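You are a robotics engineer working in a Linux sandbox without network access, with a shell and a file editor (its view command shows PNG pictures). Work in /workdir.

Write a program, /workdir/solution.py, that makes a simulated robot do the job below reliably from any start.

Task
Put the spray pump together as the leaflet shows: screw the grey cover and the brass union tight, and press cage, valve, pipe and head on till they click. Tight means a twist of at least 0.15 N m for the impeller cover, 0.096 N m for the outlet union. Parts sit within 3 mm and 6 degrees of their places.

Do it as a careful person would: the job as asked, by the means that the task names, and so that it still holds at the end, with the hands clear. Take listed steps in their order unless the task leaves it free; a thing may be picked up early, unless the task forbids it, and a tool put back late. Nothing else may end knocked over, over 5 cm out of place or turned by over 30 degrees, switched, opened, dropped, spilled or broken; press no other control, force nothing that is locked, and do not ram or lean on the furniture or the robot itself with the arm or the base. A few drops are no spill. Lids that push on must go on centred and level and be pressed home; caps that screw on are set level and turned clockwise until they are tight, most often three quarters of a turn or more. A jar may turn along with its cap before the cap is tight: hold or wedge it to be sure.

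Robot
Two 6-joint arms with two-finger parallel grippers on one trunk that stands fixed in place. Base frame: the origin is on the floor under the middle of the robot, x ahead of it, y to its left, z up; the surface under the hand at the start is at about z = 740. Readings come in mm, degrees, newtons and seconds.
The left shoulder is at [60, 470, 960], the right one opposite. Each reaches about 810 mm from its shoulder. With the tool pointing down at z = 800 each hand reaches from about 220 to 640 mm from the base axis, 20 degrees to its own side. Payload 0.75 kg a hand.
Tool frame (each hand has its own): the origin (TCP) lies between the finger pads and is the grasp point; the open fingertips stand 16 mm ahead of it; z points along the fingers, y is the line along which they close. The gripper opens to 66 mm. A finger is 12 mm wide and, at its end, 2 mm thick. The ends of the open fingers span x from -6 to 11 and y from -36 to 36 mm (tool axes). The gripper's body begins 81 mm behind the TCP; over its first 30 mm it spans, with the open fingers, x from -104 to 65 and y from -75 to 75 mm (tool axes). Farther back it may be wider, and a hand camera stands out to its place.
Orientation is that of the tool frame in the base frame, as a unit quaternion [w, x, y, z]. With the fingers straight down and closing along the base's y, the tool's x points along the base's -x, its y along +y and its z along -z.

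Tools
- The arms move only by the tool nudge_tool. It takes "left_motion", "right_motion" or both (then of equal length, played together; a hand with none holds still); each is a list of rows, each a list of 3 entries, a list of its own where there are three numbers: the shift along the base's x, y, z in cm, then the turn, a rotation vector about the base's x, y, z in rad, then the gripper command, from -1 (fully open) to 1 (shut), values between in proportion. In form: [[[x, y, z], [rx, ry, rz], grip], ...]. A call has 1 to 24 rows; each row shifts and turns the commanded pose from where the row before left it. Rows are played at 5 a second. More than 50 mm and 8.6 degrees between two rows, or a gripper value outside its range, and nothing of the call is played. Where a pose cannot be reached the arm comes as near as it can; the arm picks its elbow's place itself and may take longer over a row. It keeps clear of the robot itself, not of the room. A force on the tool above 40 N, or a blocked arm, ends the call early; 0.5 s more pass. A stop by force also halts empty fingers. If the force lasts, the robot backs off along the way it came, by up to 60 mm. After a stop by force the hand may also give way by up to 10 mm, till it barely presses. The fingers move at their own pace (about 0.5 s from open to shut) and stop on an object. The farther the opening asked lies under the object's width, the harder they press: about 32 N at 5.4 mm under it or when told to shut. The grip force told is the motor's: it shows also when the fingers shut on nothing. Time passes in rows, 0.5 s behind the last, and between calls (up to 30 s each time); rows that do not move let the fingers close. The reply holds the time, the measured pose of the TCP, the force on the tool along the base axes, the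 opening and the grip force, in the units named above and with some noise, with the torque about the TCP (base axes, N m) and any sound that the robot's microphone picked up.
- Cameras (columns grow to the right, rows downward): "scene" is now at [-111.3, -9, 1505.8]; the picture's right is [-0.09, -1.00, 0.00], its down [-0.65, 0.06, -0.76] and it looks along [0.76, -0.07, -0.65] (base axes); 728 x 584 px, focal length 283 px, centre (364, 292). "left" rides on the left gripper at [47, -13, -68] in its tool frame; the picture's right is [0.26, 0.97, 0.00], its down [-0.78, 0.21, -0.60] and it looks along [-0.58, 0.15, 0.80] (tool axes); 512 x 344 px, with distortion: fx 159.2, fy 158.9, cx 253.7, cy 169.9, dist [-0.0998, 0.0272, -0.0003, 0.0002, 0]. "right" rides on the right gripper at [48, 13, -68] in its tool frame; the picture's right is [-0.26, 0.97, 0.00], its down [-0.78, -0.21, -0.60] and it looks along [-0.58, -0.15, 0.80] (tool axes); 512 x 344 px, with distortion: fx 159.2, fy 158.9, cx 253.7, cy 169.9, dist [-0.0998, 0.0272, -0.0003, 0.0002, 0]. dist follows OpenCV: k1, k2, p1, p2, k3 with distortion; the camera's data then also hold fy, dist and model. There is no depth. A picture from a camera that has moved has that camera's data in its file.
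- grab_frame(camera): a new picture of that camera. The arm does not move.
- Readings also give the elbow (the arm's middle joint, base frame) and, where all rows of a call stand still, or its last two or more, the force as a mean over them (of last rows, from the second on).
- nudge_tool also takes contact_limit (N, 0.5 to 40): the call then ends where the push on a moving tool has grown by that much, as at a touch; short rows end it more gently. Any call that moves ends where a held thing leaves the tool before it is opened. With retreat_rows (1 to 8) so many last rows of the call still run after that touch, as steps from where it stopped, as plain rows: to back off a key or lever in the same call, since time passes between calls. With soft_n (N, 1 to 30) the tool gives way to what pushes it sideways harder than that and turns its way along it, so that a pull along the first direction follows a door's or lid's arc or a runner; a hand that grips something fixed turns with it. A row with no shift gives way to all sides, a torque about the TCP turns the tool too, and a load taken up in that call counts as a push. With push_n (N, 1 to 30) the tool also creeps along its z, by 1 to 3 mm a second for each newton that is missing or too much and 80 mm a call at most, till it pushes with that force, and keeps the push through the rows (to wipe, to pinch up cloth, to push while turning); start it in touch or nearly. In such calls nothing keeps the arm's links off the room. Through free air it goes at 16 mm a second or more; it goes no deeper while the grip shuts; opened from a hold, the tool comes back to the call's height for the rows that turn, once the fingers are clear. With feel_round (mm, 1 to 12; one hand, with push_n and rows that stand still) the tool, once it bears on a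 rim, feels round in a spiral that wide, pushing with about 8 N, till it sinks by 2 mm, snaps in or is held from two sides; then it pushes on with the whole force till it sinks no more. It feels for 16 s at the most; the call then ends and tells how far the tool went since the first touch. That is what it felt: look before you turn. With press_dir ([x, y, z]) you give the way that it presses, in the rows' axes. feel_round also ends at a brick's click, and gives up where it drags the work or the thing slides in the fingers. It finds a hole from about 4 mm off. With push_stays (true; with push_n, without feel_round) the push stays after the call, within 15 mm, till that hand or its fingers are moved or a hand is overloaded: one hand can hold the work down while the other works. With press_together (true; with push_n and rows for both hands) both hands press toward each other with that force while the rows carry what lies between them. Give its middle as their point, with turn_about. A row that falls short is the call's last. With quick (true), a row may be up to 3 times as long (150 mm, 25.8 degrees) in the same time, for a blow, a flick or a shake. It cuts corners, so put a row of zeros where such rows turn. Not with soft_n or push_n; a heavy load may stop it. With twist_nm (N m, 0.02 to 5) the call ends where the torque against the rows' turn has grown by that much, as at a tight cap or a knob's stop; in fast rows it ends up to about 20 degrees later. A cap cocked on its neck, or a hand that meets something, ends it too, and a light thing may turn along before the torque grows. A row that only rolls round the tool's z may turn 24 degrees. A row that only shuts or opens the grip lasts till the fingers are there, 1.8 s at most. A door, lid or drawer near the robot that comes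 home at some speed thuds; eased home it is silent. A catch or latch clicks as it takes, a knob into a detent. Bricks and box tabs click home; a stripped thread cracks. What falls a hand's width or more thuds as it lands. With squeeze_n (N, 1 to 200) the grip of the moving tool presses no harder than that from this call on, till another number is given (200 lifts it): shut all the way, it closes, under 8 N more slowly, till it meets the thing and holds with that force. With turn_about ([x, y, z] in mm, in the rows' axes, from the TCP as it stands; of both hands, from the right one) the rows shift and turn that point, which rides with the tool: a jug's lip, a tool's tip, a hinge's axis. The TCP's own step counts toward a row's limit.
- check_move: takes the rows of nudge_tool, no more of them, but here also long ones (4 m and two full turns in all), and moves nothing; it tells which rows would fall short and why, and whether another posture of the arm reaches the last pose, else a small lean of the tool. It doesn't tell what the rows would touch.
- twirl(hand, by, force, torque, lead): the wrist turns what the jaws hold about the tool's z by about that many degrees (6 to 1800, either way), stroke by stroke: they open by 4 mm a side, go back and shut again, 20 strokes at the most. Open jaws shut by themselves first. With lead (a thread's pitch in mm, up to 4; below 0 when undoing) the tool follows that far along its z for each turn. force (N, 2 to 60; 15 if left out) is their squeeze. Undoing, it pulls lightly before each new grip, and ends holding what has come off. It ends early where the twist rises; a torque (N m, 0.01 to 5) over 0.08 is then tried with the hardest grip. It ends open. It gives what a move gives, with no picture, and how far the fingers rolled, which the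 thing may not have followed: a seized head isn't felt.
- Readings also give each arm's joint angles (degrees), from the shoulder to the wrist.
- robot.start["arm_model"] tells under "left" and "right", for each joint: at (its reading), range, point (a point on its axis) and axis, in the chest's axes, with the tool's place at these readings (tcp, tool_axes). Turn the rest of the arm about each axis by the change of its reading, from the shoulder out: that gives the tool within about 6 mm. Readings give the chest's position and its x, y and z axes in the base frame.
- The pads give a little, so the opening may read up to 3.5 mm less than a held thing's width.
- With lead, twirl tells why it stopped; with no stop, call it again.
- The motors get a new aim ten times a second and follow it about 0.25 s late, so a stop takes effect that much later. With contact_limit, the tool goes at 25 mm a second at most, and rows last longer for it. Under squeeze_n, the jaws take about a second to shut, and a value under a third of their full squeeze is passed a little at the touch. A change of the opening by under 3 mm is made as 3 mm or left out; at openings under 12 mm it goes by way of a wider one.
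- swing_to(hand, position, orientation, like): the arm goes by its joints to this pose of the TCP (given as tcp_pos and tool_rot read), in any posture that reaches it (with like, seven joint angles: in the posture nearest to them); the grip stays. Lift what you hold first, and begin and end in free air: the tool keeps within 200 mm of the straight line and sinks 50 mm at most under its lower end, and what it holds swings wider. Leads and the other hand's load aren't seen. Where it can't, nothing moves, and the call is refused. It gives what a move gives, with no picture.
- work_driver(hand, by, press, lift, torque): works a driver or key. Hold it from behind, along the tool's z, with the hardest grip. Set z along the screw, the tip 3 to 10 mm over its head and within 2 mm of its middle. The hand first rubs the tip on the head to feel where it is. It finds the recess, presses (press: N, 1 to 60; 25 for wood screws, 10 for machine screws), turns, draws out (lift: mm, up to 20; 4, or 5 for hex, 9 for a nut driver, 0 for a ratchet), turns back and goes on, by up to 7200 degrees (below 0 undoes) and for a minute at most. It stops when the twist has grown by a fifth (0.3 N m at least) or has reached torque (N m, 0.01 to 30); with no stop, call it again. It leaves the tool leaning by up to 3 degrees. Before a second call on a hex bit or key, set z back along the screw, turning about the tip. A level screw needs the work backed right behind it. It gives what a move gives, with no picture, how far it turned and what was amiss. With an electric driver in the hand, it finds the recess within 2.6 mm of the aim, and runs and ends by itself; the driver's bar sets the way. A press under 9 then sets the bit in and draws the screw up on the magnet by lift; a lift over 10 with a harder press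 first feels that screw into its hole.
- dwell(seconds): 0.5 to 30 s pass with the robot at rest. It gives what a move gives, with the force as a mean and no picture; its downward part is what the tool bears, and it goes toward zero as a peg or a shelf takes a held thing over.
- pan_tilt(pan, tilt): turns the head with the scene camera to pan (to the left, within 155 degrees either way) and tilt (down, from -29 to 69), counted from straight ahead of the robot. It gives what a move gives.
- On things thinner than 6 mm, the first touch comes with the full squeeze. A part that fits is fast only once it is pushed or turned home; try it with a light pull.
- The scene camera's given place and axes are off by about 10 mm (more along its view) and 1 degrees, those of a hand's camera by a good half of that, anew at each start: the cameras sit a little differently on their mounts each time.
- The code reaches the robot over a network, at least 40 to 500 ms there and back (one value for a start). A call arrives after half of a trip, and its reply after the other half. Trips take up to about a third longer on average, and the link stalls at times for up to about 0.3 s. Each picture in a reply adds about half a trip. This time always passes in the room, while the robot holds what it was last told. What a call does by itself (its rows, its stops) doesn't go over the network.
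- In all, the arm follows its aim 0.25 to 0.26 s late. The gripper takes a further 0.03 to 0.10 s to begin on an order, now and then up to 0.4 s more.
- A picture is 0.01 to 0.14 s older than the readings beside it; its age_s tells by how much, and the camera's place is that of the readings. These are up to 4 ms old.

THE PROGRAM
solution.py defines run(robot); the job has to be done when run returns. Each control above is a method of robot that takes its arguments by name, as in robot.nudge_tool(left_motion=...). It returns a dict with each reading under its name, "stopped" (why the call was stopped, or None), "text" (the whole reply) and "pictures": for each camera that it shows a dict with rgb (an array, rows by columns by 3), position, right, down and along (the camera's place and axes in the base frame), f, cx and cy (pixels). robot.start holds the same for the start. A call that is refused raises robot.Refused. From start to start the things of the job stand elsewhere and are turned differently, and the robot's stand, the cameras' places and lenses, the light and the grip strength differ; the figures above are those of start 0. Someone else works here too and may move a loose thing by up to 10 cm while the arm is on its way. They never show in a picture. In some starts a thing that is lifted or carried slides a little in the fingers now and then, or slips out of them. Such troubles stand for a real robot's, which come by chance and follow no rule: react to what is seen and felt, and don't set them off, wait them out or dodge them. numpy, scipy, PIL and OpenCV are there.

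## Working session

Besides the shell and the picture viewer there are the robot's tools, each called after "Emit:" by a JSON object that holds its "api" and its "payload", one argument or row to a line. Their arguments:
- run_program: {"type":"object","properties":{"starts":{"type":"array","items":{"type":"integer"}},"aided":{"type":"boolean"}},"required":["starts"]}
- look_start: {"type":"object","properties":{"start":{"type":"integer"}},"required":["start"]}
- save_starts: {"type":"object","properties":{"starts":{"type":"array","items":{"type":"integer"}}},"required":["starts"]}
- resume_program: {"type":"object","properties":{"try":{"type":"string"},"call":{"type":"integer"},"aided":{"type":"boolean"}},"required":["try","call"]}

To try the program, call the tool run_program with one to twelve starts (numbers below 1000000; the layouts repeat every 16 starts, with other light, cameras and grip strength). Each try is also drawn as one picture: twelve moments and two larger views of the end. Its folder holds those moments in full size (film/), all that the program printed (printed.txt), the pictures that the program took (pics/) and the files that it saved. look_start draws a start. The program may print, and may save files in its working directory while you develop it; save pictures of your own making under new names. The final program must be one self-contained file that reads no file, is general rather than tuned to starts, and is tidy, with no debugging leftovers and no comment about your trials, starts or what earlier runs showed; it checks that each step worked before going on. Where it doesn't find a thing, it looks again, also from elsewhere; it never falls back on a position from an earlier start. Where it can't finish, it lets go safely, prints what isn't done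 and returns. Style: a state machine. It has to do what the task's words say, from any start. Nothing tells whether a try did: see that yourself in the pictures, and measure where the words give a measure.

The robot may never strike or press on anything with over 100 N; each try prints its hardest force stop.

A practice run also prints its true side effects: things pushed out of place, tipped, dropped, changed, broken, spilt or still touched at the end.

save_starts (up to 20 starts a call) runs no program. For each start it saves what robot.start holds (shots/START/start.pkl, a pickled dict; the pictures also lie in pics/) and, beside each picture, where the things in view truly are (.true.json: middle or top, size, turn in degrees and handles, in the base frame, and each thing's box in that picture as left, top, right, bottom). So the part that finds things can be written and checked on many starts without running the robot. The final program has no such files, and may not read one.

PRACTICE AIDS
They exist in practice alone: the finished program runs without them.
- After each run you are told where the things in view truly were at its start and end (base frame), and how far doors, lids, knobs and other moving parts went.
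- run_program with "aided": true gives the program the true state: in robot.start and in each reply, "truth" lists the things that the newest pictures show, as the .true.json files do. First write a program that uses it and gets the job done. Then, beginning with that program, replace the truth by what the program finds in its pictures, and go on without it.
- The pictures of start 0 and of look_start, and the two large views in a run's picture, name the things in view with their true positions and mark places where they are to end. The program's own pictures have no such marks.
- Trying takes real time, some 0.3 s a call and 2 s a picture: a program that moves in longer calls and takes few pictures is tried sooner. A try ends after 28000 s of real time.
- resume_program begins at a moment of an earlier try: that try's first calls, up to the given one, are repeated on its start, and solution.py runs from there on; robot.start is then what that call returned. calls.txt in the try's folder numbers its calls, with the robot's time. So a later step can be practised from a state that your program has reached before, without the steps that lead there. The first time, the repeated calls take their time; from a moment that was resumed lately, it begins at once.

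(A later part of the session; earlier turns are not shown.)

Emit:
{"api": "resume_program", "payload": {
  "try": "031_start3",
  "call": 299,
  "aided": true
}}

```text
start 3: the program ran to its end; ended at 647 s after 251 calls; force stops 0; side effects: none; picture: runs/038_start3/film.png
truly, at the start (base frame, mm): pump body middle [593.0, -45.0, 771.0], turned 16.0 degrees; impeller middle [481.0, 110.0, 774.0], turned -2.0 degrees; seal ring middle [517.0, 186.0, 763.0], turned -90.0 degrees; coarse filter ring middle [592.0, 68.0, 756.0], turned -97.0 degrees; fine filter ring middle [579.0, 202.0, 755.0], turned 101.0 degrees; impeller cover middle [517.0, 269.0, 769.0], turned -90.0 degrees; filter cage middle [596.0, 285.0, 765.0], turned -59.0 degrees; outlet union middle [547.0, -190.0, 762.0], turned 162.0 degrees; check valve middle [498.0, -337.0, 753.0], turned 158.0 degrees; riser pipe middle [597.0, -211.0, 783.0], turned -90.0 degrees; spray head middle [557.0, -314.0, 764.0], turned 59.0 degrees; folded yellow t-shirt middle [570.0, 776.0, 750.0], turned -91.0 degrees; riser board middle [559.0, -249.0, 750.0], turned -90.0 degrees
truly, at the end (base frame, mm): pump body middle [288.0, 1.0, 771.0], turned -78.0 degrees; coarse filter ring middle [283.0, 23.0, 815.0], turned 147.0 degrees; impeller cover middle [284.0, 23.0, 815.0], turned -115.0 degrees; filter cage middle [284.0, 23.0, 824.0], turned -109.0 degrees; outlet union middle [547.0, -190.0, 762.0], turned 162.0 degrees; check valve middle [498.0, -337.0, 753.0], turned 158.0 degrees; riser pipe middle [597.0, -211.0, 783.0], turned -90.0 degrees; spray head middle [557.0, -314.0, 764.0], turned 59.0 degrees; riser board middle [559.0, -249.0, 750.0], turned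 -90.0 degrees; filter board middle [558.0, 187.0, 752.0], turned -90.0 degrees
 0.72/22/0.6 body 0.13/123/0.2
[422] took white ring tcp [582.7 200.3 769.9] F [-4.   2.   1.1] Mz -0.02 gap 34.5  cost 7.7 slant 10 pad in part [0.2 0.  8.3] whit 0.42/64/1.1 cage 0.82/46/0.7
   lifted False [580.0, 202.0, 785.0] 1 gap 31.3 pad in part [0.2 0.  8.3] axis [ -9.8   0.9 -56.1] whit 0.36/66/1.2 cage 0.83/72/0.9
[443] hover False white ring true[-0.5  2.8 95. ] tilt 1 yaw 61.0 est[-0.8  1.8 95.3] 1 whit 0.30/65/0.6 body 0.17/102/0.5 cove 0.82/48/0.6 blue 0.91/36/0.6 seal 0.95/20/0.3
CHECKPOINT whithover 444
[454] on tcp [286.9  23.1 840.4] F [-1.1  1.8 11. ] Mz 0.05 gap 41.1  True white ring true[ 0.5  0.8 82. ] tilt 0 yaw 62.0 est[ 0.2  0.3 81. ] 3 whit 0.87/54/1.5 body 0.14/115/0.7 cove 0.84/58/0.4 blue 0.86/23/0.5 seal 0.95/19/0.3
CHECKPOINT whiton 455
white ring true[-0.5  0.8 82. ] tilt 0 yaw 62.0 est[-0.8  0.5 83. ] 4 whit 0.92/72/0.9 cove 0.80/60/0.6 blue 0.59/22/0.2 seal 1.00/18/0.4 body 0.13/181/0.4
[478] took cage tcp [600.3 283.5 784.3] F [-4.3  2.2  1.8] Mz -0.01 gap 48.6  cost 2.3 slant 10 pad in part [ 0.3  0.1 22.4] cage 0.84/57/0.4
   lifted True [595.0, 286.0, 792.0] 0 gap 48.6 pad in part [ 0.3  0.  22.4] axis [ -9.3   0.3 -56.2] cage 0.80/57/0.2
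[499] hover False cage true[-1.5  4.8 94. ] tilt 0 yaw -109.0 est[-1.2  2.9 94.3] 0 cage 0.88/57/0.1 body 0.14/82/0.4 cove 0.93/30/0.4 blue 0.91/11/0.2 seal 1.00/18/0.4
CHECKPOINT cagehover 500
[533] on tcp [287.2  22.5 844.7] F [ 1.  -1.6  3.4] Mz 0.03 gap 48.5  False cage true[ 0.5  0.8 69. ] tilt 1 yaw -110.0 est[ 0.1  0.2 70.2] 2 cage 0.65/57/0.7 body 0.15/106/1.5 cove 0.94/29/0.6 seal 0.91/18/0.3
CHECKPOINT cageon 534
[536] press 5 tcp [287.2  22.7 844.1] F [-0.7  0.2  8.4] Mz -0.01 gap 48.5  cage true[ 0.5  0.8 69. ] tilt 1 yaw -109.0 est[ 0.1  0.5 69.7] 2
[538] press 10 tcp [287.1  23.2 843.6] F [ 0.9 -0.9 12.9] Mz -0.02 gap 48.5  cage true[ 0.5  0.8 69. ] tilt 1 yaw -109.0 est[ 0.   0.9 69.2] 2
[540] press 15 tcp [287.   23.1 843.3] F [ 0.5 -2.6 17.9] Mz 0.03 gap 48.5  cage true[ 0.5  0.8 69. ] tilt 1 yaw -109.0 est[-0.1  0.7 69. ] 2
[542] press 20 tcp [286.9  22.7 842.8] F [ 2.  -5.8 22.5] Mz 0.05 gap 48.5 heard: snap cage true[-0.5  0.8 68. ] tilt 1 yaw -110.0 est[-0.1  0.3 68.5] 1
[544] press 25 tcp [286.9  22.6 842.8] F [ 2.1 -6.1 27.4] Mz 0.06 gap 48.5  cage true[-0.9  0.7 68. ] tilt 1 yaw -110.0 est[-0.1  0.2 68.5] 1
cage true[ 0.5  0.8 68. ] tilt 0 yaw -109.0 est[-0.8 -0.5 69. ] 2 cage 0.67/70/0.6 cove 0.78/27/0.9 seal 0.94/16/0.3 body 0.10/143/0.4
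CHECKPOINT cage 550
```

```bash
cd /workdir; head -14 runs/038_start3/printed.txt | cut -c1-200
```

```text
[312] rolled tcp [288.2  22.8 835.2] F [-0.1 -0.4 19. ] Mz 0.07 gap 16.7  160.0 rel 9 z 58 tilt 0 body [286.0, 0.0] -90
[327] rolled tcp [288.7  22.6 835.3] F [ 1.4 -2.6 20.6] Mz 0.05 gap 16.8  159.0 rel 51 z 56 tilt 0 body [286.0, 1.0] -90
[340] rolled tcp [285.8  22.5 830.6] F [-0.2  0.6  6.9] Mz 0.12 gap 16.8  -67.0 rel -37 z 55 tilt 0 body [288.0, 1.0] -78
[343] tight tcp [286.1  22.9 828.4] F [ 0.2 -0.4 25.1] Mz 0.12 gap 16.5  -55.0 rel -37 z 55 tilt 0 body [288.0, 1.0] -78
cover true[ 0.5 -0.2 55. ] tilt 0 yaw -115.0 est[ 0.6 -1.2 56.9] 1
CHECKPOINT tight 348
[369] took blue ring tcp [590.1  68.3 769.7] F [-0.6 -0.5  2.6] Mz -0.05 gap 32.8  cost 15.9 slant 40 pad in part [0.7 0.3 9.6] blue 0.39/53/0.1 whit 0.92/13/0.9
   lifted False [592.0, 69.0, 787.0] 0 gap 30.1 pad in part [0.7 0.3 9.6] axis [-37.3   0.  -43.1] blue 0.34/52/0.3 whit 0.72/17/0.7
[379] hover True blue ring true[ 0.5  1.8 99. ] tilt 0 yaw 144.0 est[-0.   0.8 99. ] 0 blue 0.39/51/1.0 body 0.12/129/0.7 cove 0.79/66/0.7 seal 0.67/22/0.8
CHECKPOINT bluehover 380
[401] on tcp [290.3  26.3 828.6] F [-0.1 -1.1  7.5] Mz 0.02 gap 40.6  True blue ring true[ 0.5  0.8 68. ] tilt 0 yaw 145.0 est[ 0.6  0.  69.7] 2 blue 0.87/46/1.5 body 0.31/103/3.5 cove 0.70/58/1.2 sea
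CHECKPOINT blueon 402
blue ring true[ 0.5  0.8 68. ] tilt 0 yaw 145.0 est[ 0.4 -0.3 68.6] 2 blue 0.86/64/0.5 cove 0.67/67/1.5 seal 0.72/22/0.6 body 0.13/123/0.2
[422] took white ring tcp [582.7 200.3 769.9] F [-4.   2.   1.1] Mz -0.02 gap 34.5  cost 7.7 slant 10 pad in part [0.2 0.  8.3] whit 0.42/64/1.1 cage 0.82/46/0.7
```

```bash
cd /workdir; wc -l src/*.py dev/*.py
```

```text
    95 src/a_base.py
   226 src/b_arm.py
   144 src/c_shapes.py
   124 src/d_sight.py
   173 src/e_world.py
   101 src/f_plan.py
    91 src/g_skills.py
     4 dev/build.py
    32 dev/crops.py
    75 dev/dims.py
   137 dev/eng.py
    95 dev/exp.py
    37 dev/fing.py
    45 dev/fitcam.py
    49 dev/kin.py
    85 dev/lib0.py
    14 dev/mont.py
    10 dev/plot.py
    24 dev/refit.py
    11 dev/show.py
   954 dev/sol.py
    24 dev/t.py
    21 dev/viz.py
  2571 total
```

```bash
cd /workdir; cat src/a_base.py src/b_arm.py
```

```text
"""Assembles the spray pump as its leaflet shows, with two arms and their hand cameras.

Lengths are in mm and angles in degrees unless said otherwise. A pose is a 4 x 4 matrix.
"""
import math
from collections import namedtuple

import cv2
import numpy as np
from scipy.spatial.transform import Rotation

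TABLE, BOARD = 740.0, 749.0
UP = np.array([0.0, 0.0, 1.0])


# ------------------------------------------------------------------ geometry

def unit(v):
    v = np.asarray(v, float)
    return v / (np.linalg.norm(v, axis=-1, keepdims=True) + 1e-12)


def norm(v):
    return float(np.linalg.norm(v))


def rot_y(angle):
    c, s = math.cos(math.radians(angle)), math.sin(math.radians(angle))
    return np.array([[c, 0, s], [0, 1, 0], [-s, 0, c]])


def rot_z(angle):
    c, s = math.cos(math.radians(angle)), math.sin(math.radians(angle))
    return np.array([[c, -s, 0], [s, c, 0], [0, 0, 1]])


def from_rotvec(v):
    return cv2.Rodrigues(np.array(v, float))[0]


def to_rotvec(R):
    return Rotation.from_matrix(R).as_rotvec()


def pose(R=np.eye(3), p=(0, 0, 0)):
    T = np.eye(4)
    T[:3, :3], T[:3, 3] = R, p
    return T


def inverse(T):
    return pose(T[:3, :3].T, -T[:3, :3].T @ T[:3, 3])


def apply(T, points):
    return np.asarray(points, float) @ T[:3, :3].T + T[:3, 3]


def shifted(T, by):
    return pose(T[:3, :3], T[:3, 3] + by)


def from_twist(x):
    """The pose of a shift (mm) and a rotation vector (rad)."""
    return pose(from_rotvec(x[3:]), x[:3])


def to_twist(T):
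    return np.r_[T[:3, 3], to_rotvec(T[:3, :3])]


def angle_between(a, b):
    return math.degrees(math.acos(np.clip(unit(a) @ unit(b), -1, 1)))


def heading_of(v):
    return math.degrees(math.atan2(v[1], v[0]))


def wrap(angle):
    return (angle + 180) % 360 - 180


def turn_onto(a, b):
    """The least rotation that takes direction a to direction b."""
    axis = np.cross(a, b)
    if norm(axis) < 1e-9:
        axis = np.cross(a, [0.6, 0.8, 0.1])
    return from_rotvec(unit(axis) * math.radians(angle_between(a, b)))


def tool_axes(heading, lean=0.0, roll=0.0):
    """Fingers down, leaning towards the heading; without roll the hand camera is behind them."""
    return rot_z(heading) @ rot_y(180 - lean) @ rot_z(roll)


# ------------------------------------------------------------------ arms

UPPER_ARM, FOREARM, HAND, ELBOW_CRANK = 305.9, 300.0, 199.7, 11.31
JOINT_LOW = np.array([-170, -60, 20, -165, 8, -170.0])
JOINT_HIGH = np.array([170, 68, 165, 165, 122, 170.0])
FULL_GAP = 66.0
CAMERA_PLACE = np.array([47.5, 12.7, -67.8])
CAMERA_AXES = np.array([[-0.256, 0.9667, 0.0], [-0.7754, -0.205, -0.5972], [-0.5773, -0.153, 0.802]]).T


class Trouble(Exception):
    """A step did not go as it should; the state machine decides what follows."""


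class Arm:
    """One arm. Its joints read a little wrong (offset) and trail their aim by friction (slack)."""

    def __init__(self, robot, side, readings):
        self.robot, self.side, self.readings = robot, side, readings
        self.sign = 1 if side == "right" else -1
        self.shoulder = np.array(robot.start["arm_model"][side]["point"][1]) + robot.start["chest position"]
        mirror = np.diag([1, self.sign, 1])
        axes = Rotation.from_matrix(mirror @ CAMERA_AXES @ np.diag([self.sign, 1, 1])).as_matrix()
        self.told_mount = pose(axes, mirror @ CAMERA_PLACE)
        self.mount = self.told_mount.copy()
        self.offset = np.zeros(6)
        self.slack = np.array([0.24, 0.75, 0.3, 0.1, 0.08, 0.1])
        self.stiffness = np.array([0.75, 4.6, 4.0, 0.18, 1.5, 0.18])
        self.way = np.ones(6)
        self.take(readings)
        self.command, self.droop = self.q_read, np.zeros(6)
        self.opening = FULL_GAP

    # kinematics

    def chain(self, q):
        """The elbow's place, the forearm's frame at the wrist and the tool's pose."""
        base = rot_z(q[0])
        elbow = self.shoulder + (base @ rot_y(q[1] + ELBOW_CRANK))[:, 2] * UPPER_ARM
        fore = base @ rot_y(q[1] + q[2])
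        wrist = elbow + fore[:, 2] * FOREARM
        R = fore @ rot_z(q[3]) @ rot_y(q[4]) @ rot_z(q[5])
        return elbow, pose(fore, wrist), pose(R, wrist + R[:, 2] * HAND)

    def forward(self, q):
        return self.chain(q)[2]

    def solve(self, T):
        """The joint angles for a tool pose, or None beyond the arm's length."""
        w = T[:3, 3] - T[:3, 2] * HAND - self.shoulder
        d = norm(w)
        if not 60 < d < UPPER_ARM + FOREARM - 0.01:
            return None
        bend = math.degrees(math.acos((d * d - UPPER_ARM ** 2 - FOREARM ** 2) / (2 * UPPER_ARM * FOREARM)))
        rise = math.degrees(math.acos(w[2] / d) - math.acos((d * d + UPPER_ARM ** 2 - FOREARM ** 2) / (2 * d * UPPER_ARM)))
        M = (rot_z(heading_of(w)) @ rot_y(rise + bend)).T @ T[:3, :3]
        return np.array([heading_of(w), rise - ELBOW_CRANK, bend + ELBOW_CRANK, heading_of(M[:, 2]),
                         angle_between(M[:, 2], UP), heading_of([-M[2, 0], M[2, 1]])])

    def joints_for(self, T, margin=0.0):
        """The joint angles for a tool pose if they lie within the joints' ranges, else None."""
        q = self.solve(T)
        if q is not None and (JOINT_LOW + margin <= q - self.offset).all() and (q - self.offset <= JOINT_HIGH - margin).all():
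            return q
        return None

    def jacobian(self, q):
        """Tool shift (m) and turn (rad) for each radian of each joint, in the base frame."""
        T = self.forward(q)
        columns = []
        for step in np.eye(6) * 0.01:
            U = self.forward(q + step)
            columns.append(np.r_[(U[:3, 3] - T[:3, 3]) / 1000, to_rotvec(U[:3, :3] @ T[:3, :3].T)])
        return np.array(columns).T / math.radians(0.01)

    def bearing(self, p):
        return heading_of(np.asarray(p)[:2] - self.shoulder[:2])

    # readings

    def read(self, name):
        return self.readings[f"{self.side}_{name}"]

    def take(self, reply):
        self.readings.update(reply)
        w, x, y, z = self.read("tool_rot")
        self.q_read = np.delete(self.read("joint angles"), 2) * [self.sign, 1, 1, self.sign, 1, self.sign]
        self.note(pose(Rotation.from_quat([x, y, z, w]).as_matrix(), self.read("tcp_pos")))

    def note(self, T):
        """A tool pose that was read tells the joints more finely than their own readings do."""
        q = self.solve(T)
        if q is not None and np.abs(q - self.q_read).max() < 5:
            self.q_read = q

    @property
    def q(self):
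        return self.q_read + self.offset

    @property
    def pose(self):
        return self.forward(self.q)

    @property
    def camera(self):
        return self.pose @ self.mount

    @property
    def lead(self):
        return self.command - self.droop - self.q_read

    @lead.setter
    def lead(self, lead):
        self.droop = self.command - self.q_read - lead

    @property
    def gap(self):
        return self.read("finger_gap")

    # motion

    def play(self, aims, **options):
        """Sends joint aims as rows and returns why they were stopped, if they were."""
        for first in range(0, len(aims), 24):
            commands = [self.command] + [q - self.offset + self.droop for q in aims[first:first + 24]]
            poses = [self.forward(q) for q in commands]
            grip = 1 - 2 * self.opening / FULL_GAP
            rows = [[((b[:3, 3] - a[:3, 3]) / 10).tolist(), to_rotvec(b[:3, :3] @ a[:3, :3].T).tolist(), grip]
                    for a, b in zip(poses, poses[1:])]
            reply = self.robot.nudge_tool(**{f"{self.side}_motion": rows}, **options)
            self.take(reply)
            self.command = commands[-1]
            if reply["stopped"] or "out of reach" in reply["text"]:
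                self.relax()
                return reply["stopped"] or "out of reach"
        return None

    def relax(self):
        """Makes the measured pose the commanded one, so that the command is known again."""
        self.command, self.droop = self.q_read, np.zeros(6)
        T = self.forward(self.command)
        x, y, z, w = Rotation.from_matrix(T[:3, :3]).as_quat()
        self.take(self.robot.swing_to(hand=self.side, position=T[:3, 3].tolist(), orientation=[w, x, y, z],
                                      like=self.read("joint angles")))

    def follow(self, path, rest=1, **options):
        """Goes through joint angles in free air, each aimed ahead by the slack that friction leaves."""
        reached, lead = self.q, self.lead
        way, travel, aims = np.zeros(6), np.zeros(6), []
        for q in path:
            step = np.where(np.abs(q - reached) > 0.15, q - reached, 0)
            travel = np.where(step * way < 0, 0, travel) + np.abs(step)
            way = np.where(step != 0, np.sign(step), way)
            reached = reached + step
            lead = np.where(step != 0, way * self.slack, lead)
            aims.append(q + lead)
        stopped = self.play(aims + aims[-1:] * rest, **options)
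        self.way = np.where(way == 0, self.way, way)
        if not stopped:
            self.lead = np.where(travel > 1, way * self.slack, np.clip(self.lead, -self.slack - 0.3, self.slack + 0.3))
        return stopped

    def inch(self, T, step=2.0, **options):
        """A short move. The big joints stick and slip, so they rest where a slight tilt of the tool will do."""
        start, here, lead = self.q, self.pose, self.lead
        weights = np.array([3, 3, 0.6, 1.5, 1.5, 1.5])
        A = self.jacobian(start) * (weights * np.repeat([math.radians(1000), 1], 3))[:, None]
        b = np.r_[T[:3, 3] - here[:3, 3], np.degrees(to_rotvec(T[:3, :3] @ here[:3, :3].T))] * weights
        choices = []
        for big in ([], [0], [1], [2], [0, 1], [0, 2], [1, 2], [0, 1, 2]):
            change, used = np.zeros(6), big + [3, 4, 5]
            change[used] = np.linalg.solve(A[:, used].T @ A[:, used] + 0.2 * np.eye(len(used)), A[:, used].T @ b)
            turned = change * self.way < 0
            cost = norm(A @ change - b) ** 2 + sum((1, 1, 2)[j] + (1, 8, 4)[j] * turned[j] for j in big)
            choices.append((cost, change, turned))
        _, change, turned = min(choices, key=lambda choice: choice[0])
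        self.way = np.where(turned, -self.way, self.way)
        lead = np.where(turned, self.way * self.slack * 0.6, lead)
        rows = max(1, math.ceil(norm(T[:3, 3] - here[:3, 3]) / step))
        return self.play([start + lead + 0.85 * change * min(1, (k + 1) / rows) for k in range(rows + 1)], **options)

    def line_path(self, T, step=20.0, turn=5.0, start=None):
        start = self.pose if start is None else start
        shift, spin = T[:3, 3] - start[:3, 3], to_rotvec(T[:3, :3] @ start[:3, :3].T)
        n = max(1, math.ceil(norm(shift) / step), math.ceil(math.degrees(norm(spin)) / turn))
        path = [self.joints_for(pose(from_rotvec(spin * t) @ start[:3, :3], start[:3, 3] + shift * t), margin=-4)
                for t in np.arange(1, n + 1) / n]
        if any(q is None for q in path):
            raise Trouble("a pose is out of reach")
        return path

    def joint_path(self, q, start=None, step=30.0, turn=6.0):
        start = self.q if start is None else start
        probes = [self.forward(start + (q - start) * t) for t in np.linspace(0, 1, 9)]
        moves = np.array([to_twist(inverse(a) @ b) for a, b in zip(probes, probes[1:])])
        rows = max(np.linalg.norm(moves[:, :3], axis=1).max() / step, np.degrees(np.linalg.norm(moves[:, 3:], axis=1).max()) / turn)
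        n = max(1, math.ceil(8 * rows))
        return [start + (q - start) * t for t in np.arange(1, n + 1) / n]

    def line(self, T, step=20.0, turn=5.0, **options):
        return self.follow(self.line_path(T, step, turn), **options)

    def settle(self, T, within=0.5, tries=5):
        """Corrects the tool's pose in free air until the readings agree with it."""
        for _ in range(tries):
            if norm((self.pose[:3, 3] - T[:3, 3]) * [1, 1, 0.35]) < within:
                break
            self.inch(T)

    def open_to(self, opening, rows=2, **options):
        self.opening = min(max(opening, 0.0), FULL_GAP)
        return self.play([self.q + self.lead] * rows, **options)


    def roll(self, by, step=22.0, rest=1, **options):
        rows = math.ceil(abs(by) / step)
        return self.play([self.q + self.lead + [0, 0, 0, 0, 0, by * min(1, (k + 1) / rows)] for k in range(rows + rest)], **options)

    def press(self, force, at, rows=3):
        """Aims the joints so far ahead that a point which rides with the tool bears down with this force."""
        push = -force * UP
        torques = self.jacobian(self.q).T @ np.r_[push, np.cross(at - self.pose[:3, 3], push) / 1000]
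        lead = torques / self.stiffness + np.clip(torques / self.stiffness / 0.2, -1, 1) * self.slack
        self.way = np.where(np.abs(lead) > 0.2, np.sign(lead), self.way)
        return self.play([self.q + self.lead + (lead - self.lead) * min(1, (k + 1) / rows) for k in range(rows + 1)])
```

```bash
cd /workdir; cat src/c_shapes.py src/d_sight.py
```

```text
# ------------------------------------------------------------------ shapes

class Solid:
    """An outline of (radius, height) corners, swept round an upright axis or round a rectangle."""

    HALO = 25

    def __init__(self, outline, x=0.0, half=(0.0, 0.0), sharp=True):
        self.outline, self.sharp = np.array(outline, float), sharp
        self.foot, self.half = np.array([x, 0.0, 0.0]), np.array(half, float)
        (_, self.low), (self.radius, self.high) = self.outline.min(0), self.outline.max(0)
        self.middle = self.foot + UP * (self.low + self.high) / 2
        self.bound = math.hypot(self.radius + norm(half), (self.high - self.low) / 2)
        filled = np.zeros((int((self.high - self.low + 2 * self.HALO) * 4), int((self.radius + self.HALO) * 4)), np.uint8)
        cv2.fillPoly(filled, [np.round((self.outline - [0, self.low - self.HALO]) * 4).astype(np.int32)], 1)
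        outside, inside = (cv2.distanceTransform(image, cv2.DIST_L2, 5) for image in (1 - filled, filled))
        self.section = (outside - inside) / 4

    def distance(self, points):
        """How far points lie outside the solid, as far as its halo."""
        beyond = np.maximum(np.abs(points[..., :2] - self.foot[:2]) - self.half, 0)
        rows = np.clip((points[..., 2] - self.low + self.HALO) * 4 + 0.5, 0, self.section.shape[0] - 1).astype(int)
        columns = np.minimum(np.hypot(beyond[..., 0], beyond[..., 1]) * 4 + 0.5, self.section.shape[1] - 1).astype(int)
        return self.section[rows, columns]

    def hides(self, points, eye):
        """Which of the points the solid hides from the eye."""
        rays = unit(eye - points)
        nearest = ((self.middle - points) * rays).sum(1)
        close = (np.linalg.norm(points + rays * nearest[:, None] - self.middle, axis=1) < self.bound) & (nearest > -self.bound)
        steps = np.maximum(nearest[close, None] - self.bound, 0.7) + np.arange(0, 2 * self.bound, 1.2)
        close[close] = (self.distance(points[close, None] + rays[close, None] * steps[..., None]) < -0.4).any(1)
        return close

    def ring(self, count):
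        """Centres and outward directions all round the sweep."""
        angles = (np.arange(count) + 0.5) * 2 * np.pi / count
        outward = np.c_[np.cos(angles), np.sin(angles), np.zeros(count)]
        centres = np.sign(outward) * [*self.half, 0]
        if self.half.any():
            along = np.linspace(-0.9, 0.9, 12)[:, None]
            for k, sign in ((0, -1), (0, 1), (1, -1), (1, 1)):
                side = np.eye(3)[k] * sign + 0 * along
                outward = np.vstack([outward, side])
                centres = np.vstack([centres, side * self.half[k] + along * np.eye(3)[1 - k] * self.half[1 - k]])
        return centres + self.foot, outward

    def edges(self, eye):
        """Points, tangents, outward directions and weights of the contours (1) and creases (0.4) that face the eye."""
        following = np.roll(self.outline, -1, 0)
        runs = unit(following - self.outline)
        normals = np.c_[runs[:, 1], -runs[:, 0]]
        cores = {(i * self.half[0], j * self.half[1], 0) for i in (-1, 1) for j in (-1, 1)}
        found = []
        for k, ((r, z), (r_next, z_next)) in enumerate(zip(self.outline, following)):
            if r == 0:
                continue
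            centres, outward = self.ring(16 if r < 8 else 24 if r < 13 else 44)
            points = centres + outward * r + UP * z
            rays = unit(eye - points)
            rays = np.c_[(rays * outward).sum(1), rays[:, 2]]
            before, after = rays @ normals[k - 1], rays @ normals[k]
            bend = runs[k - 1, 0] * runs[k, 1] - runs[k - 1, 1] * runs[k, 0]
            crease = (np.minimum(before, after) > 0.15) & (abs(bend) > 0.8)
            away = normals[k - 1] + normals[k]
            found.append((points, np.cross(UP, outward), outward * away[0] + UP * away[1],
                          np.where((before * after < 0) & (bend > 0), 1.0, 0.4 * crease)))
            if z_next - z < 2.5:
                continue
            along = np.linspace(0.12, 0.88, max(2, int((z_next - z) / 2.5)))[:, None]
            for core in np.array(list(cores)):
                seen_from = eye - core - self.foot
                cosine = (r - normals[k, 1] / normals[k, 0] * (seen_from[2] - z)) / (norm(seen_from[:2]) + 1e-9)
                for sign in (-1, 1) if abs(cosine) < 1 else ():
                    side = rot_z(heading_of(seen_from) + sign * math.degrees(math.acos(cosine)))[:, 0]
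                    run = side * (r_next - r) + UP * (z_next - z)
                    found.append((core + self.foot + side * r + UP * z + along * run, unit(run) + 0 * along,
                                  side + 0 * along, np.full(len(along), float((side * core >= 0).all()))))
        return [np.concatenate(column) for column in zip(*found)]


def turned(*corners, **options):
    """A solid without a bore, from the corners of its side."""
    return Solid([(0, corners[0][1]), *corners, (0, corners[-1][1])], **options)


def tube(bore, radius, low, high, **options):
    return Solid([(bore, low), (radius, low), (radius, high), (bore, high)], **options)


class Finger:
    """The straight edges and the hull of one finger, in the tool's frame."""

    EDGES = np.array([[(-1.6, 0.09, 16.41), (-26.79, 7.11, -53.28), (-1, -1, 0)],
                      [(7.69, 1.91, 17.66), (17.79, 23.22, -31.63), (1, 1, 0)],
                      [(7.92, 0.19, 16.77), (-1.6, 0.09, 16.41), (0, -1, 1)]])
    BLADE = np.array([(7.9, 0.1, 16.8), (-1.6, 0.1, 16.4), (7.7, 1.9, 17.7), (-1.8, 1.9, 17.3), (17.8, 23.2, -31.6),
                      (15.6, 7.0, -35.1), (-26.8, 7.1, -53.3), (-19.0, 23.2, -31.6), (-26.8, 27.0, -53.3)])
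    ROOT = np.array([(x, y, z) for y in (7.5, 29.0) for x, z in ((16, -33), (25, -42), (25, -56), (18, -71), (-22, -71), (-27, -53))])

    def __init__(self, side, gap):
        self.mirror, self.shift = np.array([1, side, 1]), np.array([0, side * gap / 2, 0])
        self.hulls = [hull * self.mirror + self.shift for hull in (self.BLADE, self.ROOT)]
        self.sharp = True

    def edges(self, eye):
        found = []
        for (start, end, outward), count in zip(self.EDGES * self.mirror, (24, 24, 4)):
            along = np.linspace(0.06, 0.94, count)[:, None]
            found.append((self.shift + start + along * (end - start), unit(end - start) + 0 * along, outward + 0 * along, np.ones(count)))
        return [np.concatenate(column) for column in zip(*found)]


def hand_points(gap):
    """Points all over the hand's surface, in the tool's frame: first those of the fingers, then those of its body."""
    ribs = [(0, 5), (1, 6), (2, 4), (3, 7), (4, 8)]
    blade = np.concatenate([np.linspace(Finger.BLADE[a], Finger.BLADE[b], 9) for a, b in ribs] + [Finger.ROOT])
    fingers = np.concatenate([(blade + [0, gap / 2, 0]) * [1, side, 1] for side in (-1, 1)])
    boxes = [((30, 65), (-34, 34), (-90, -62)), ((-104, -30), (-32, 32), (-125, -85)), ((-30, 30), (-75, 75), (-110, -80))]
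    grids = [np.meshgrid(np.linspace(*x, 4), np.linspace(*y, 6), z) for x, y, z in boxes]
    return fingers, np.concatenate([np.stack(grid, -1).reshape(-1, 3) for grid in grids])


NECK, OUTLET = -21.7, 43.2
SHAPES = {
    "body": [turned((12.7, 5), (12.7, 8.5), half=(51.3, 23.3)),
             turned((10.9, 6.5), (10.9, 50.9), x=NECK, half=(18, 18)),
             tube(16.4, 19.2, 48, 62, x=NECK),
             tube(6.2, 11.7, 6.5, 54.9, x=OUTLET),
             turned((2, 6.5), (2, 48.1), x=20, half=(14, 5.4))],
    "impeller": [turned((7.7, 0), (7.7, 24.4)), turned((15.1, 24), (15.1, 25.2)),
                 turned((14, 25.2), (13, 31), sharp=False), turned((4.4, 31), (4.4, 49), (3.4, 50))],
    "seal": [tube(20.3, 25.5, 0, 2.5)],
    "cover": [turned((26.1, 0), (26.1, 11.4), (8.7, 11.4), (8.7, 38), (7.2, 39.5))],
    "blue ring": [tube(9.3, 20.7, 0, 13)],
    "white ring": [tube(9.5, 21.0, 0, 11.3)],
    "cage": [Solid([(0, 0), (24.8, 0), (24.8, 29.9), (0, 32)])],
    "union": [turned((4.2, 0), (5.2, 1), (5.2, 9.1), (12.1, 9.1), (12.1, 21.7), (5.7, 21.7), (5.7, 32.5), (4.5, 34))],
    "valve": [turned((9.9, 0), (9.9, 18), (10.3, 18), (10.3, 22.5), (9.9, 22.5), (9.9, 28.3), (4.7, 28.3), (4.7, 38.5), (3.5, 40))],
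    "pipe": [turned((8.5, 0), (8.5, 55.9), (4.3, 55.9), (4.3, 66.8), (3.3, 68))],
    "head": [turned((7.6, 0), (7.6, 21.2), (18.9, 21.2), (18.9, 28.6), (13, 30))],
}


# ------------------------------------------------------------------ pictures

def sample(image, pixels):
    flat = np.clip(pixels, -9, 2000).reshape(-1, pixels.shape[-2], 2).astype(np.float32)
    return cv2.remap(image, flat, None, cv2.INTER_LINEAR).reshape(*pixels.shape[:-1], *image.shape[2:])


class Picture:
    """A hand camera's picture, with the means to lay shapes over it. Shapes are posed in the camera's frame."""

    def __init__(self, shot):
        self.focal = np.array([shot["f"], shot.get("fy", shot["f"])])
        self.centre = np.array([shot["cx"], shot["cy"]]) - 0.5
        self.lens = np.array(shot.get("dist", np.zeros(5)))
        self.rgb = cv2.GaussianBlur(shot["rgb"].astype(np.float32), (0, 0), 0.7)
        logs = np.log(self.rgb + 18)
        self.tones = np.dstack([np.sqrt(self.rgb.mean(2) + 18) / 5.5, 1.5 * (logs[..., 0] - logs[..., 1]),
                                1.5 * (logs[..., 2] - logs[..., 1])])
        soft = cv2.GaussianBlur(self.tones, (0, 0), 1.0)
        self.slopes = cv2.Sobel(soft, -1, 1, 0) / 4, cv2.Sobel(soft, -1, 0, 1) / 4
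        self.free = np.pad(np.ones(np.array(self.rgb.shape[:2]) - 4, np.float32), 2)

    def pixels(self, points):
        depth = np.maximum(points[..., 2], 1e-3)
        x, y = np.clip(points[..., 0] / depth, -3, 3), np.clip(points[..., 1] / depth, -3, 3)
        k1, k2, p1, p2, _ = self.lens
        r = x * x + y * y
        gain = 1 + k1 * r + k2 * r * r
        return np.stack([x * gain + 2 * p1 * x * y + p2 * (r + 2 * x * x),
                         y * gain + p1 * (r + 2 * y * y) + 2 * p2 * x * y], -1) * self.focal + self.centre

    def rays(self, pixels):
        K = np.array([[self.focal[0], 0, self.centre[0]], [0, self.focal[1], self.centre[1]], [0, 0, 1]])
        flat = cv2.undistortPoints(np.array(pixels, float).reshape(-1, 1, 2), K, self.lens)[:, 0]
        return unit(np.c_[flat, np.ones(len(flat))])

    def blank(self, hulls):
        """Leaves out the parts of the picture that convex hulls cover."""
        covered = np.zeros(self.free.shape, np.uint8)
        for hull in hulls:
            flat = np.clip(hull[:, :2] / np.maximum(hull[:, 2:], 2), -30, 30).astype(np.float32)
            corners = cv2.convexHull(flat)[:, 0]
            rim = np.concatenate([np.linspace(a, b, 40) for a, b in zip(corners, np.roll(corners, -1, 0))])
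            cv2.fillPoly(covered, [np.round(self.pixels(np.c_[rim, np.ones(len(rim))])).astype(np.int32)], 1)
        self.free[cv2.dilate(covered, np.ones((5, 5), np.uint8)) > 0] = 0

    def outline(self, solids, M, others=()):
        """The visible edge points of solids at pose M: places, pixels, normals, their gain for a twist, weights."""
        eye = inverse(M)[:3, 3]
        points, tangents, outward, weights = (np.concatenate(c) for c in zip(*[s.edges(eye) for s in solids if s.sharp]))
        seen = apply(M, points)
        keep = np.nonzero((weights > 0) & (seen[:, 2] > 12) & (sample(self.free, self.pixels(seen)) > 0.99))[0]
        for screens, N in [(solids, M), *others]:
            back = inverse(N)
            for screen in screens:
                if len(keep) and isinstance(screen, Solid):
                    keep = keep[~screen.hides(apply(back, seen[keep]), back[:3, 3])]
        pixels = self.pixels(seen[keep])
        gain = np.stack([(self.pixels(seen[keep] + 0.01 * axis) - pixels) / 0.01 for axis in M[:3, :3].T], -1)
        normals = unit(np.einsum("nij,nj->ni", gain, tangents[keep])[:, ::-1] * [1, -1])
        normals *= np.where(np.einsum("ni,nij,nj->n", normals, gain, outward[keep]) < 0, -1, 1)[:, None]
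        gain = np.einsum("ni,nij->nj", normals, gain)
        return points[keep], pixels, normals, np.c_[gain, np.cross(points[keep], gain)], weights[keep]

    def match(self, pixels, normals, reach):
        """How far along each normal the picture's nearest clear edge lies, and how clear it is (0 to 1)."""
        steps = np.arange(-reach - 1, reach + 1.01, 0.5)
        across, along = normals[:, None], normals[:, None, ::-1] * [-1, 1]
        probes = pixels[:, None] + across * steps[:, None]
        change = sum(sample(self.tones, probes + 0.6 * across + k * along) - sample(self.tones, probes - 0.6 * across + k * along)
                     for k in (-1, 0, 1)) / 3
        strength = np.linalg.norm(change, axis=2) * (sample(self.free, probes) > 0.99)
        inner = strength[:, 1:-1]
        merit = ((inner > strength[:, :-2]) & (inner >= strength[:, 2:])) * np.minimum(inner, 0.35) ** 0.7
        merit = merit * np.exp(-0.5 * (steps[1:-1] / (0.6 * reach)) ** 2)
        best = merit.argmax(1) + 1
        a, b, c = (strength[np.arange(len(best)), best + k] for k in (-1, 0, 1))
        clear = np.clip((b - 0.025) / 0.08, 0, 1) * (merit.max(1) > 0) * (a > 0) * (c > 0)
        return np.where(clear > 0, steps[best] + 0.25 * (a - c) / np.minimum(a - 2 * b + c, -1e-6), 0), clear

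    def search(self, solids, M, spread, others=()):
        """The twist within the spread whose shift lays the outline best on the picture's edges."""
        points, _, normals, gain, weights = self.outline(solids, M, others)
        if len(points) < 8:
            return np.zeros(6)
        variances, axes = np.linalg.eigh(spread[:3, :3])
        axes = axes * np.sqrt(np.maximum(variances, 1e-9))
        counts = 3 * np.sqrt(((gain[:, :3] @ axes) ** 2).mean(0)) / 1.1
        counts = np.round(counts / max(1, (np.prod(2 * counts + 1) / 5000) ** (1 / 3))).astype(int)
        grid = np.stack(np.meshgrid(*[np.arange(-n, n + 1) * 3 / max(n, 1) for n in counts]), -1).reshape(-1, 3)
        grid = grid[np.linalg.norm(grid, axis=1) < 3.3]
        some = slice(None, None, max(1, len(points) // 90))
        pixels = self.pixels(apply(M, points[some] + (grid @ axes.T)[:, None]))
        slope = sum(sample(self.slopes[k], pixels) * normals[some, k:k + 1] for k in (0, 1))
        edgy = np.where(sample(self.free, pixels) > 0.99, np.minimum(np.linalg.norm(slope, axis=2), 0.15) / 0.15, 0.25)
        merit = edgy @ weights[some] / weights[some].sum() - 0.01 * (grid ** 2).sum(1)
        return spread[:, :3] @ np.linalg.solve(spread[:3, :3], axes @ grid[merit.argmax()])

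    def fit(self, solids, M, spread, others=(), twist=None):
        """Fits solids that are believed at M, within a spread, to the picture's edges."""
        twist = self.search(solids, M, spread, others) if twist is None else twist
        prior = np.zeros((9, 9))
        prior[:6, :6] = np.linalg.inv(spread + 1e-9 * np.eye(6))
        prior[6:, 6:] = np.diag(1 / np.array([0.3, 0.15, 0.15]) ** 2)
        for reach in (4, 3, 2.5, 2, 2):
            _, pixels, normals, gain, weights = self.outline(solids, M @ from_twist(twist), others)
            if len(pixels) < 8:
                return Fit(M, 0.0, 0.0, 0.0, np.zeros((6, 6)), np.zeros(6))
            offsets, clear = self.match(pixels, normals, reach)
            J, wanted, x = np.c_[gain, weights == 1, normals], offsets + gain @ twist, np.r_[twist, 0, 0, 0]
            for _ in range(4):
                trust = clear * weights / (1 + ((wanted - J @ x) / (0.3 * reach)) ** 2) ** 2 / 0.7 ** 2
                H, pull = J.T @ (J * trust[:, None]), J.T @ (trust * wanted)
                x = np.linalg.solve(H + prior, pull)
            twist = x[:6]
        blur = H[:6, 6:] @ np.linalg.inv((H + prior)[6:, 6:])
        agreement = (clear * (np.abs(wanted - J @ x) < 0.8)) @ weights / weights.sum()
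        return Fit(M @ from_twist(twist), agreement, weights.sum(), math.sqrt(twist @ prior[:6, :6] @ twist),
                   H[:6, :6] - blur @ H[6:, :6], pull[:6] - blur @ pull[6:])


Fit = namedtuple("Fit", "pose agreement size surprise information pull")
```

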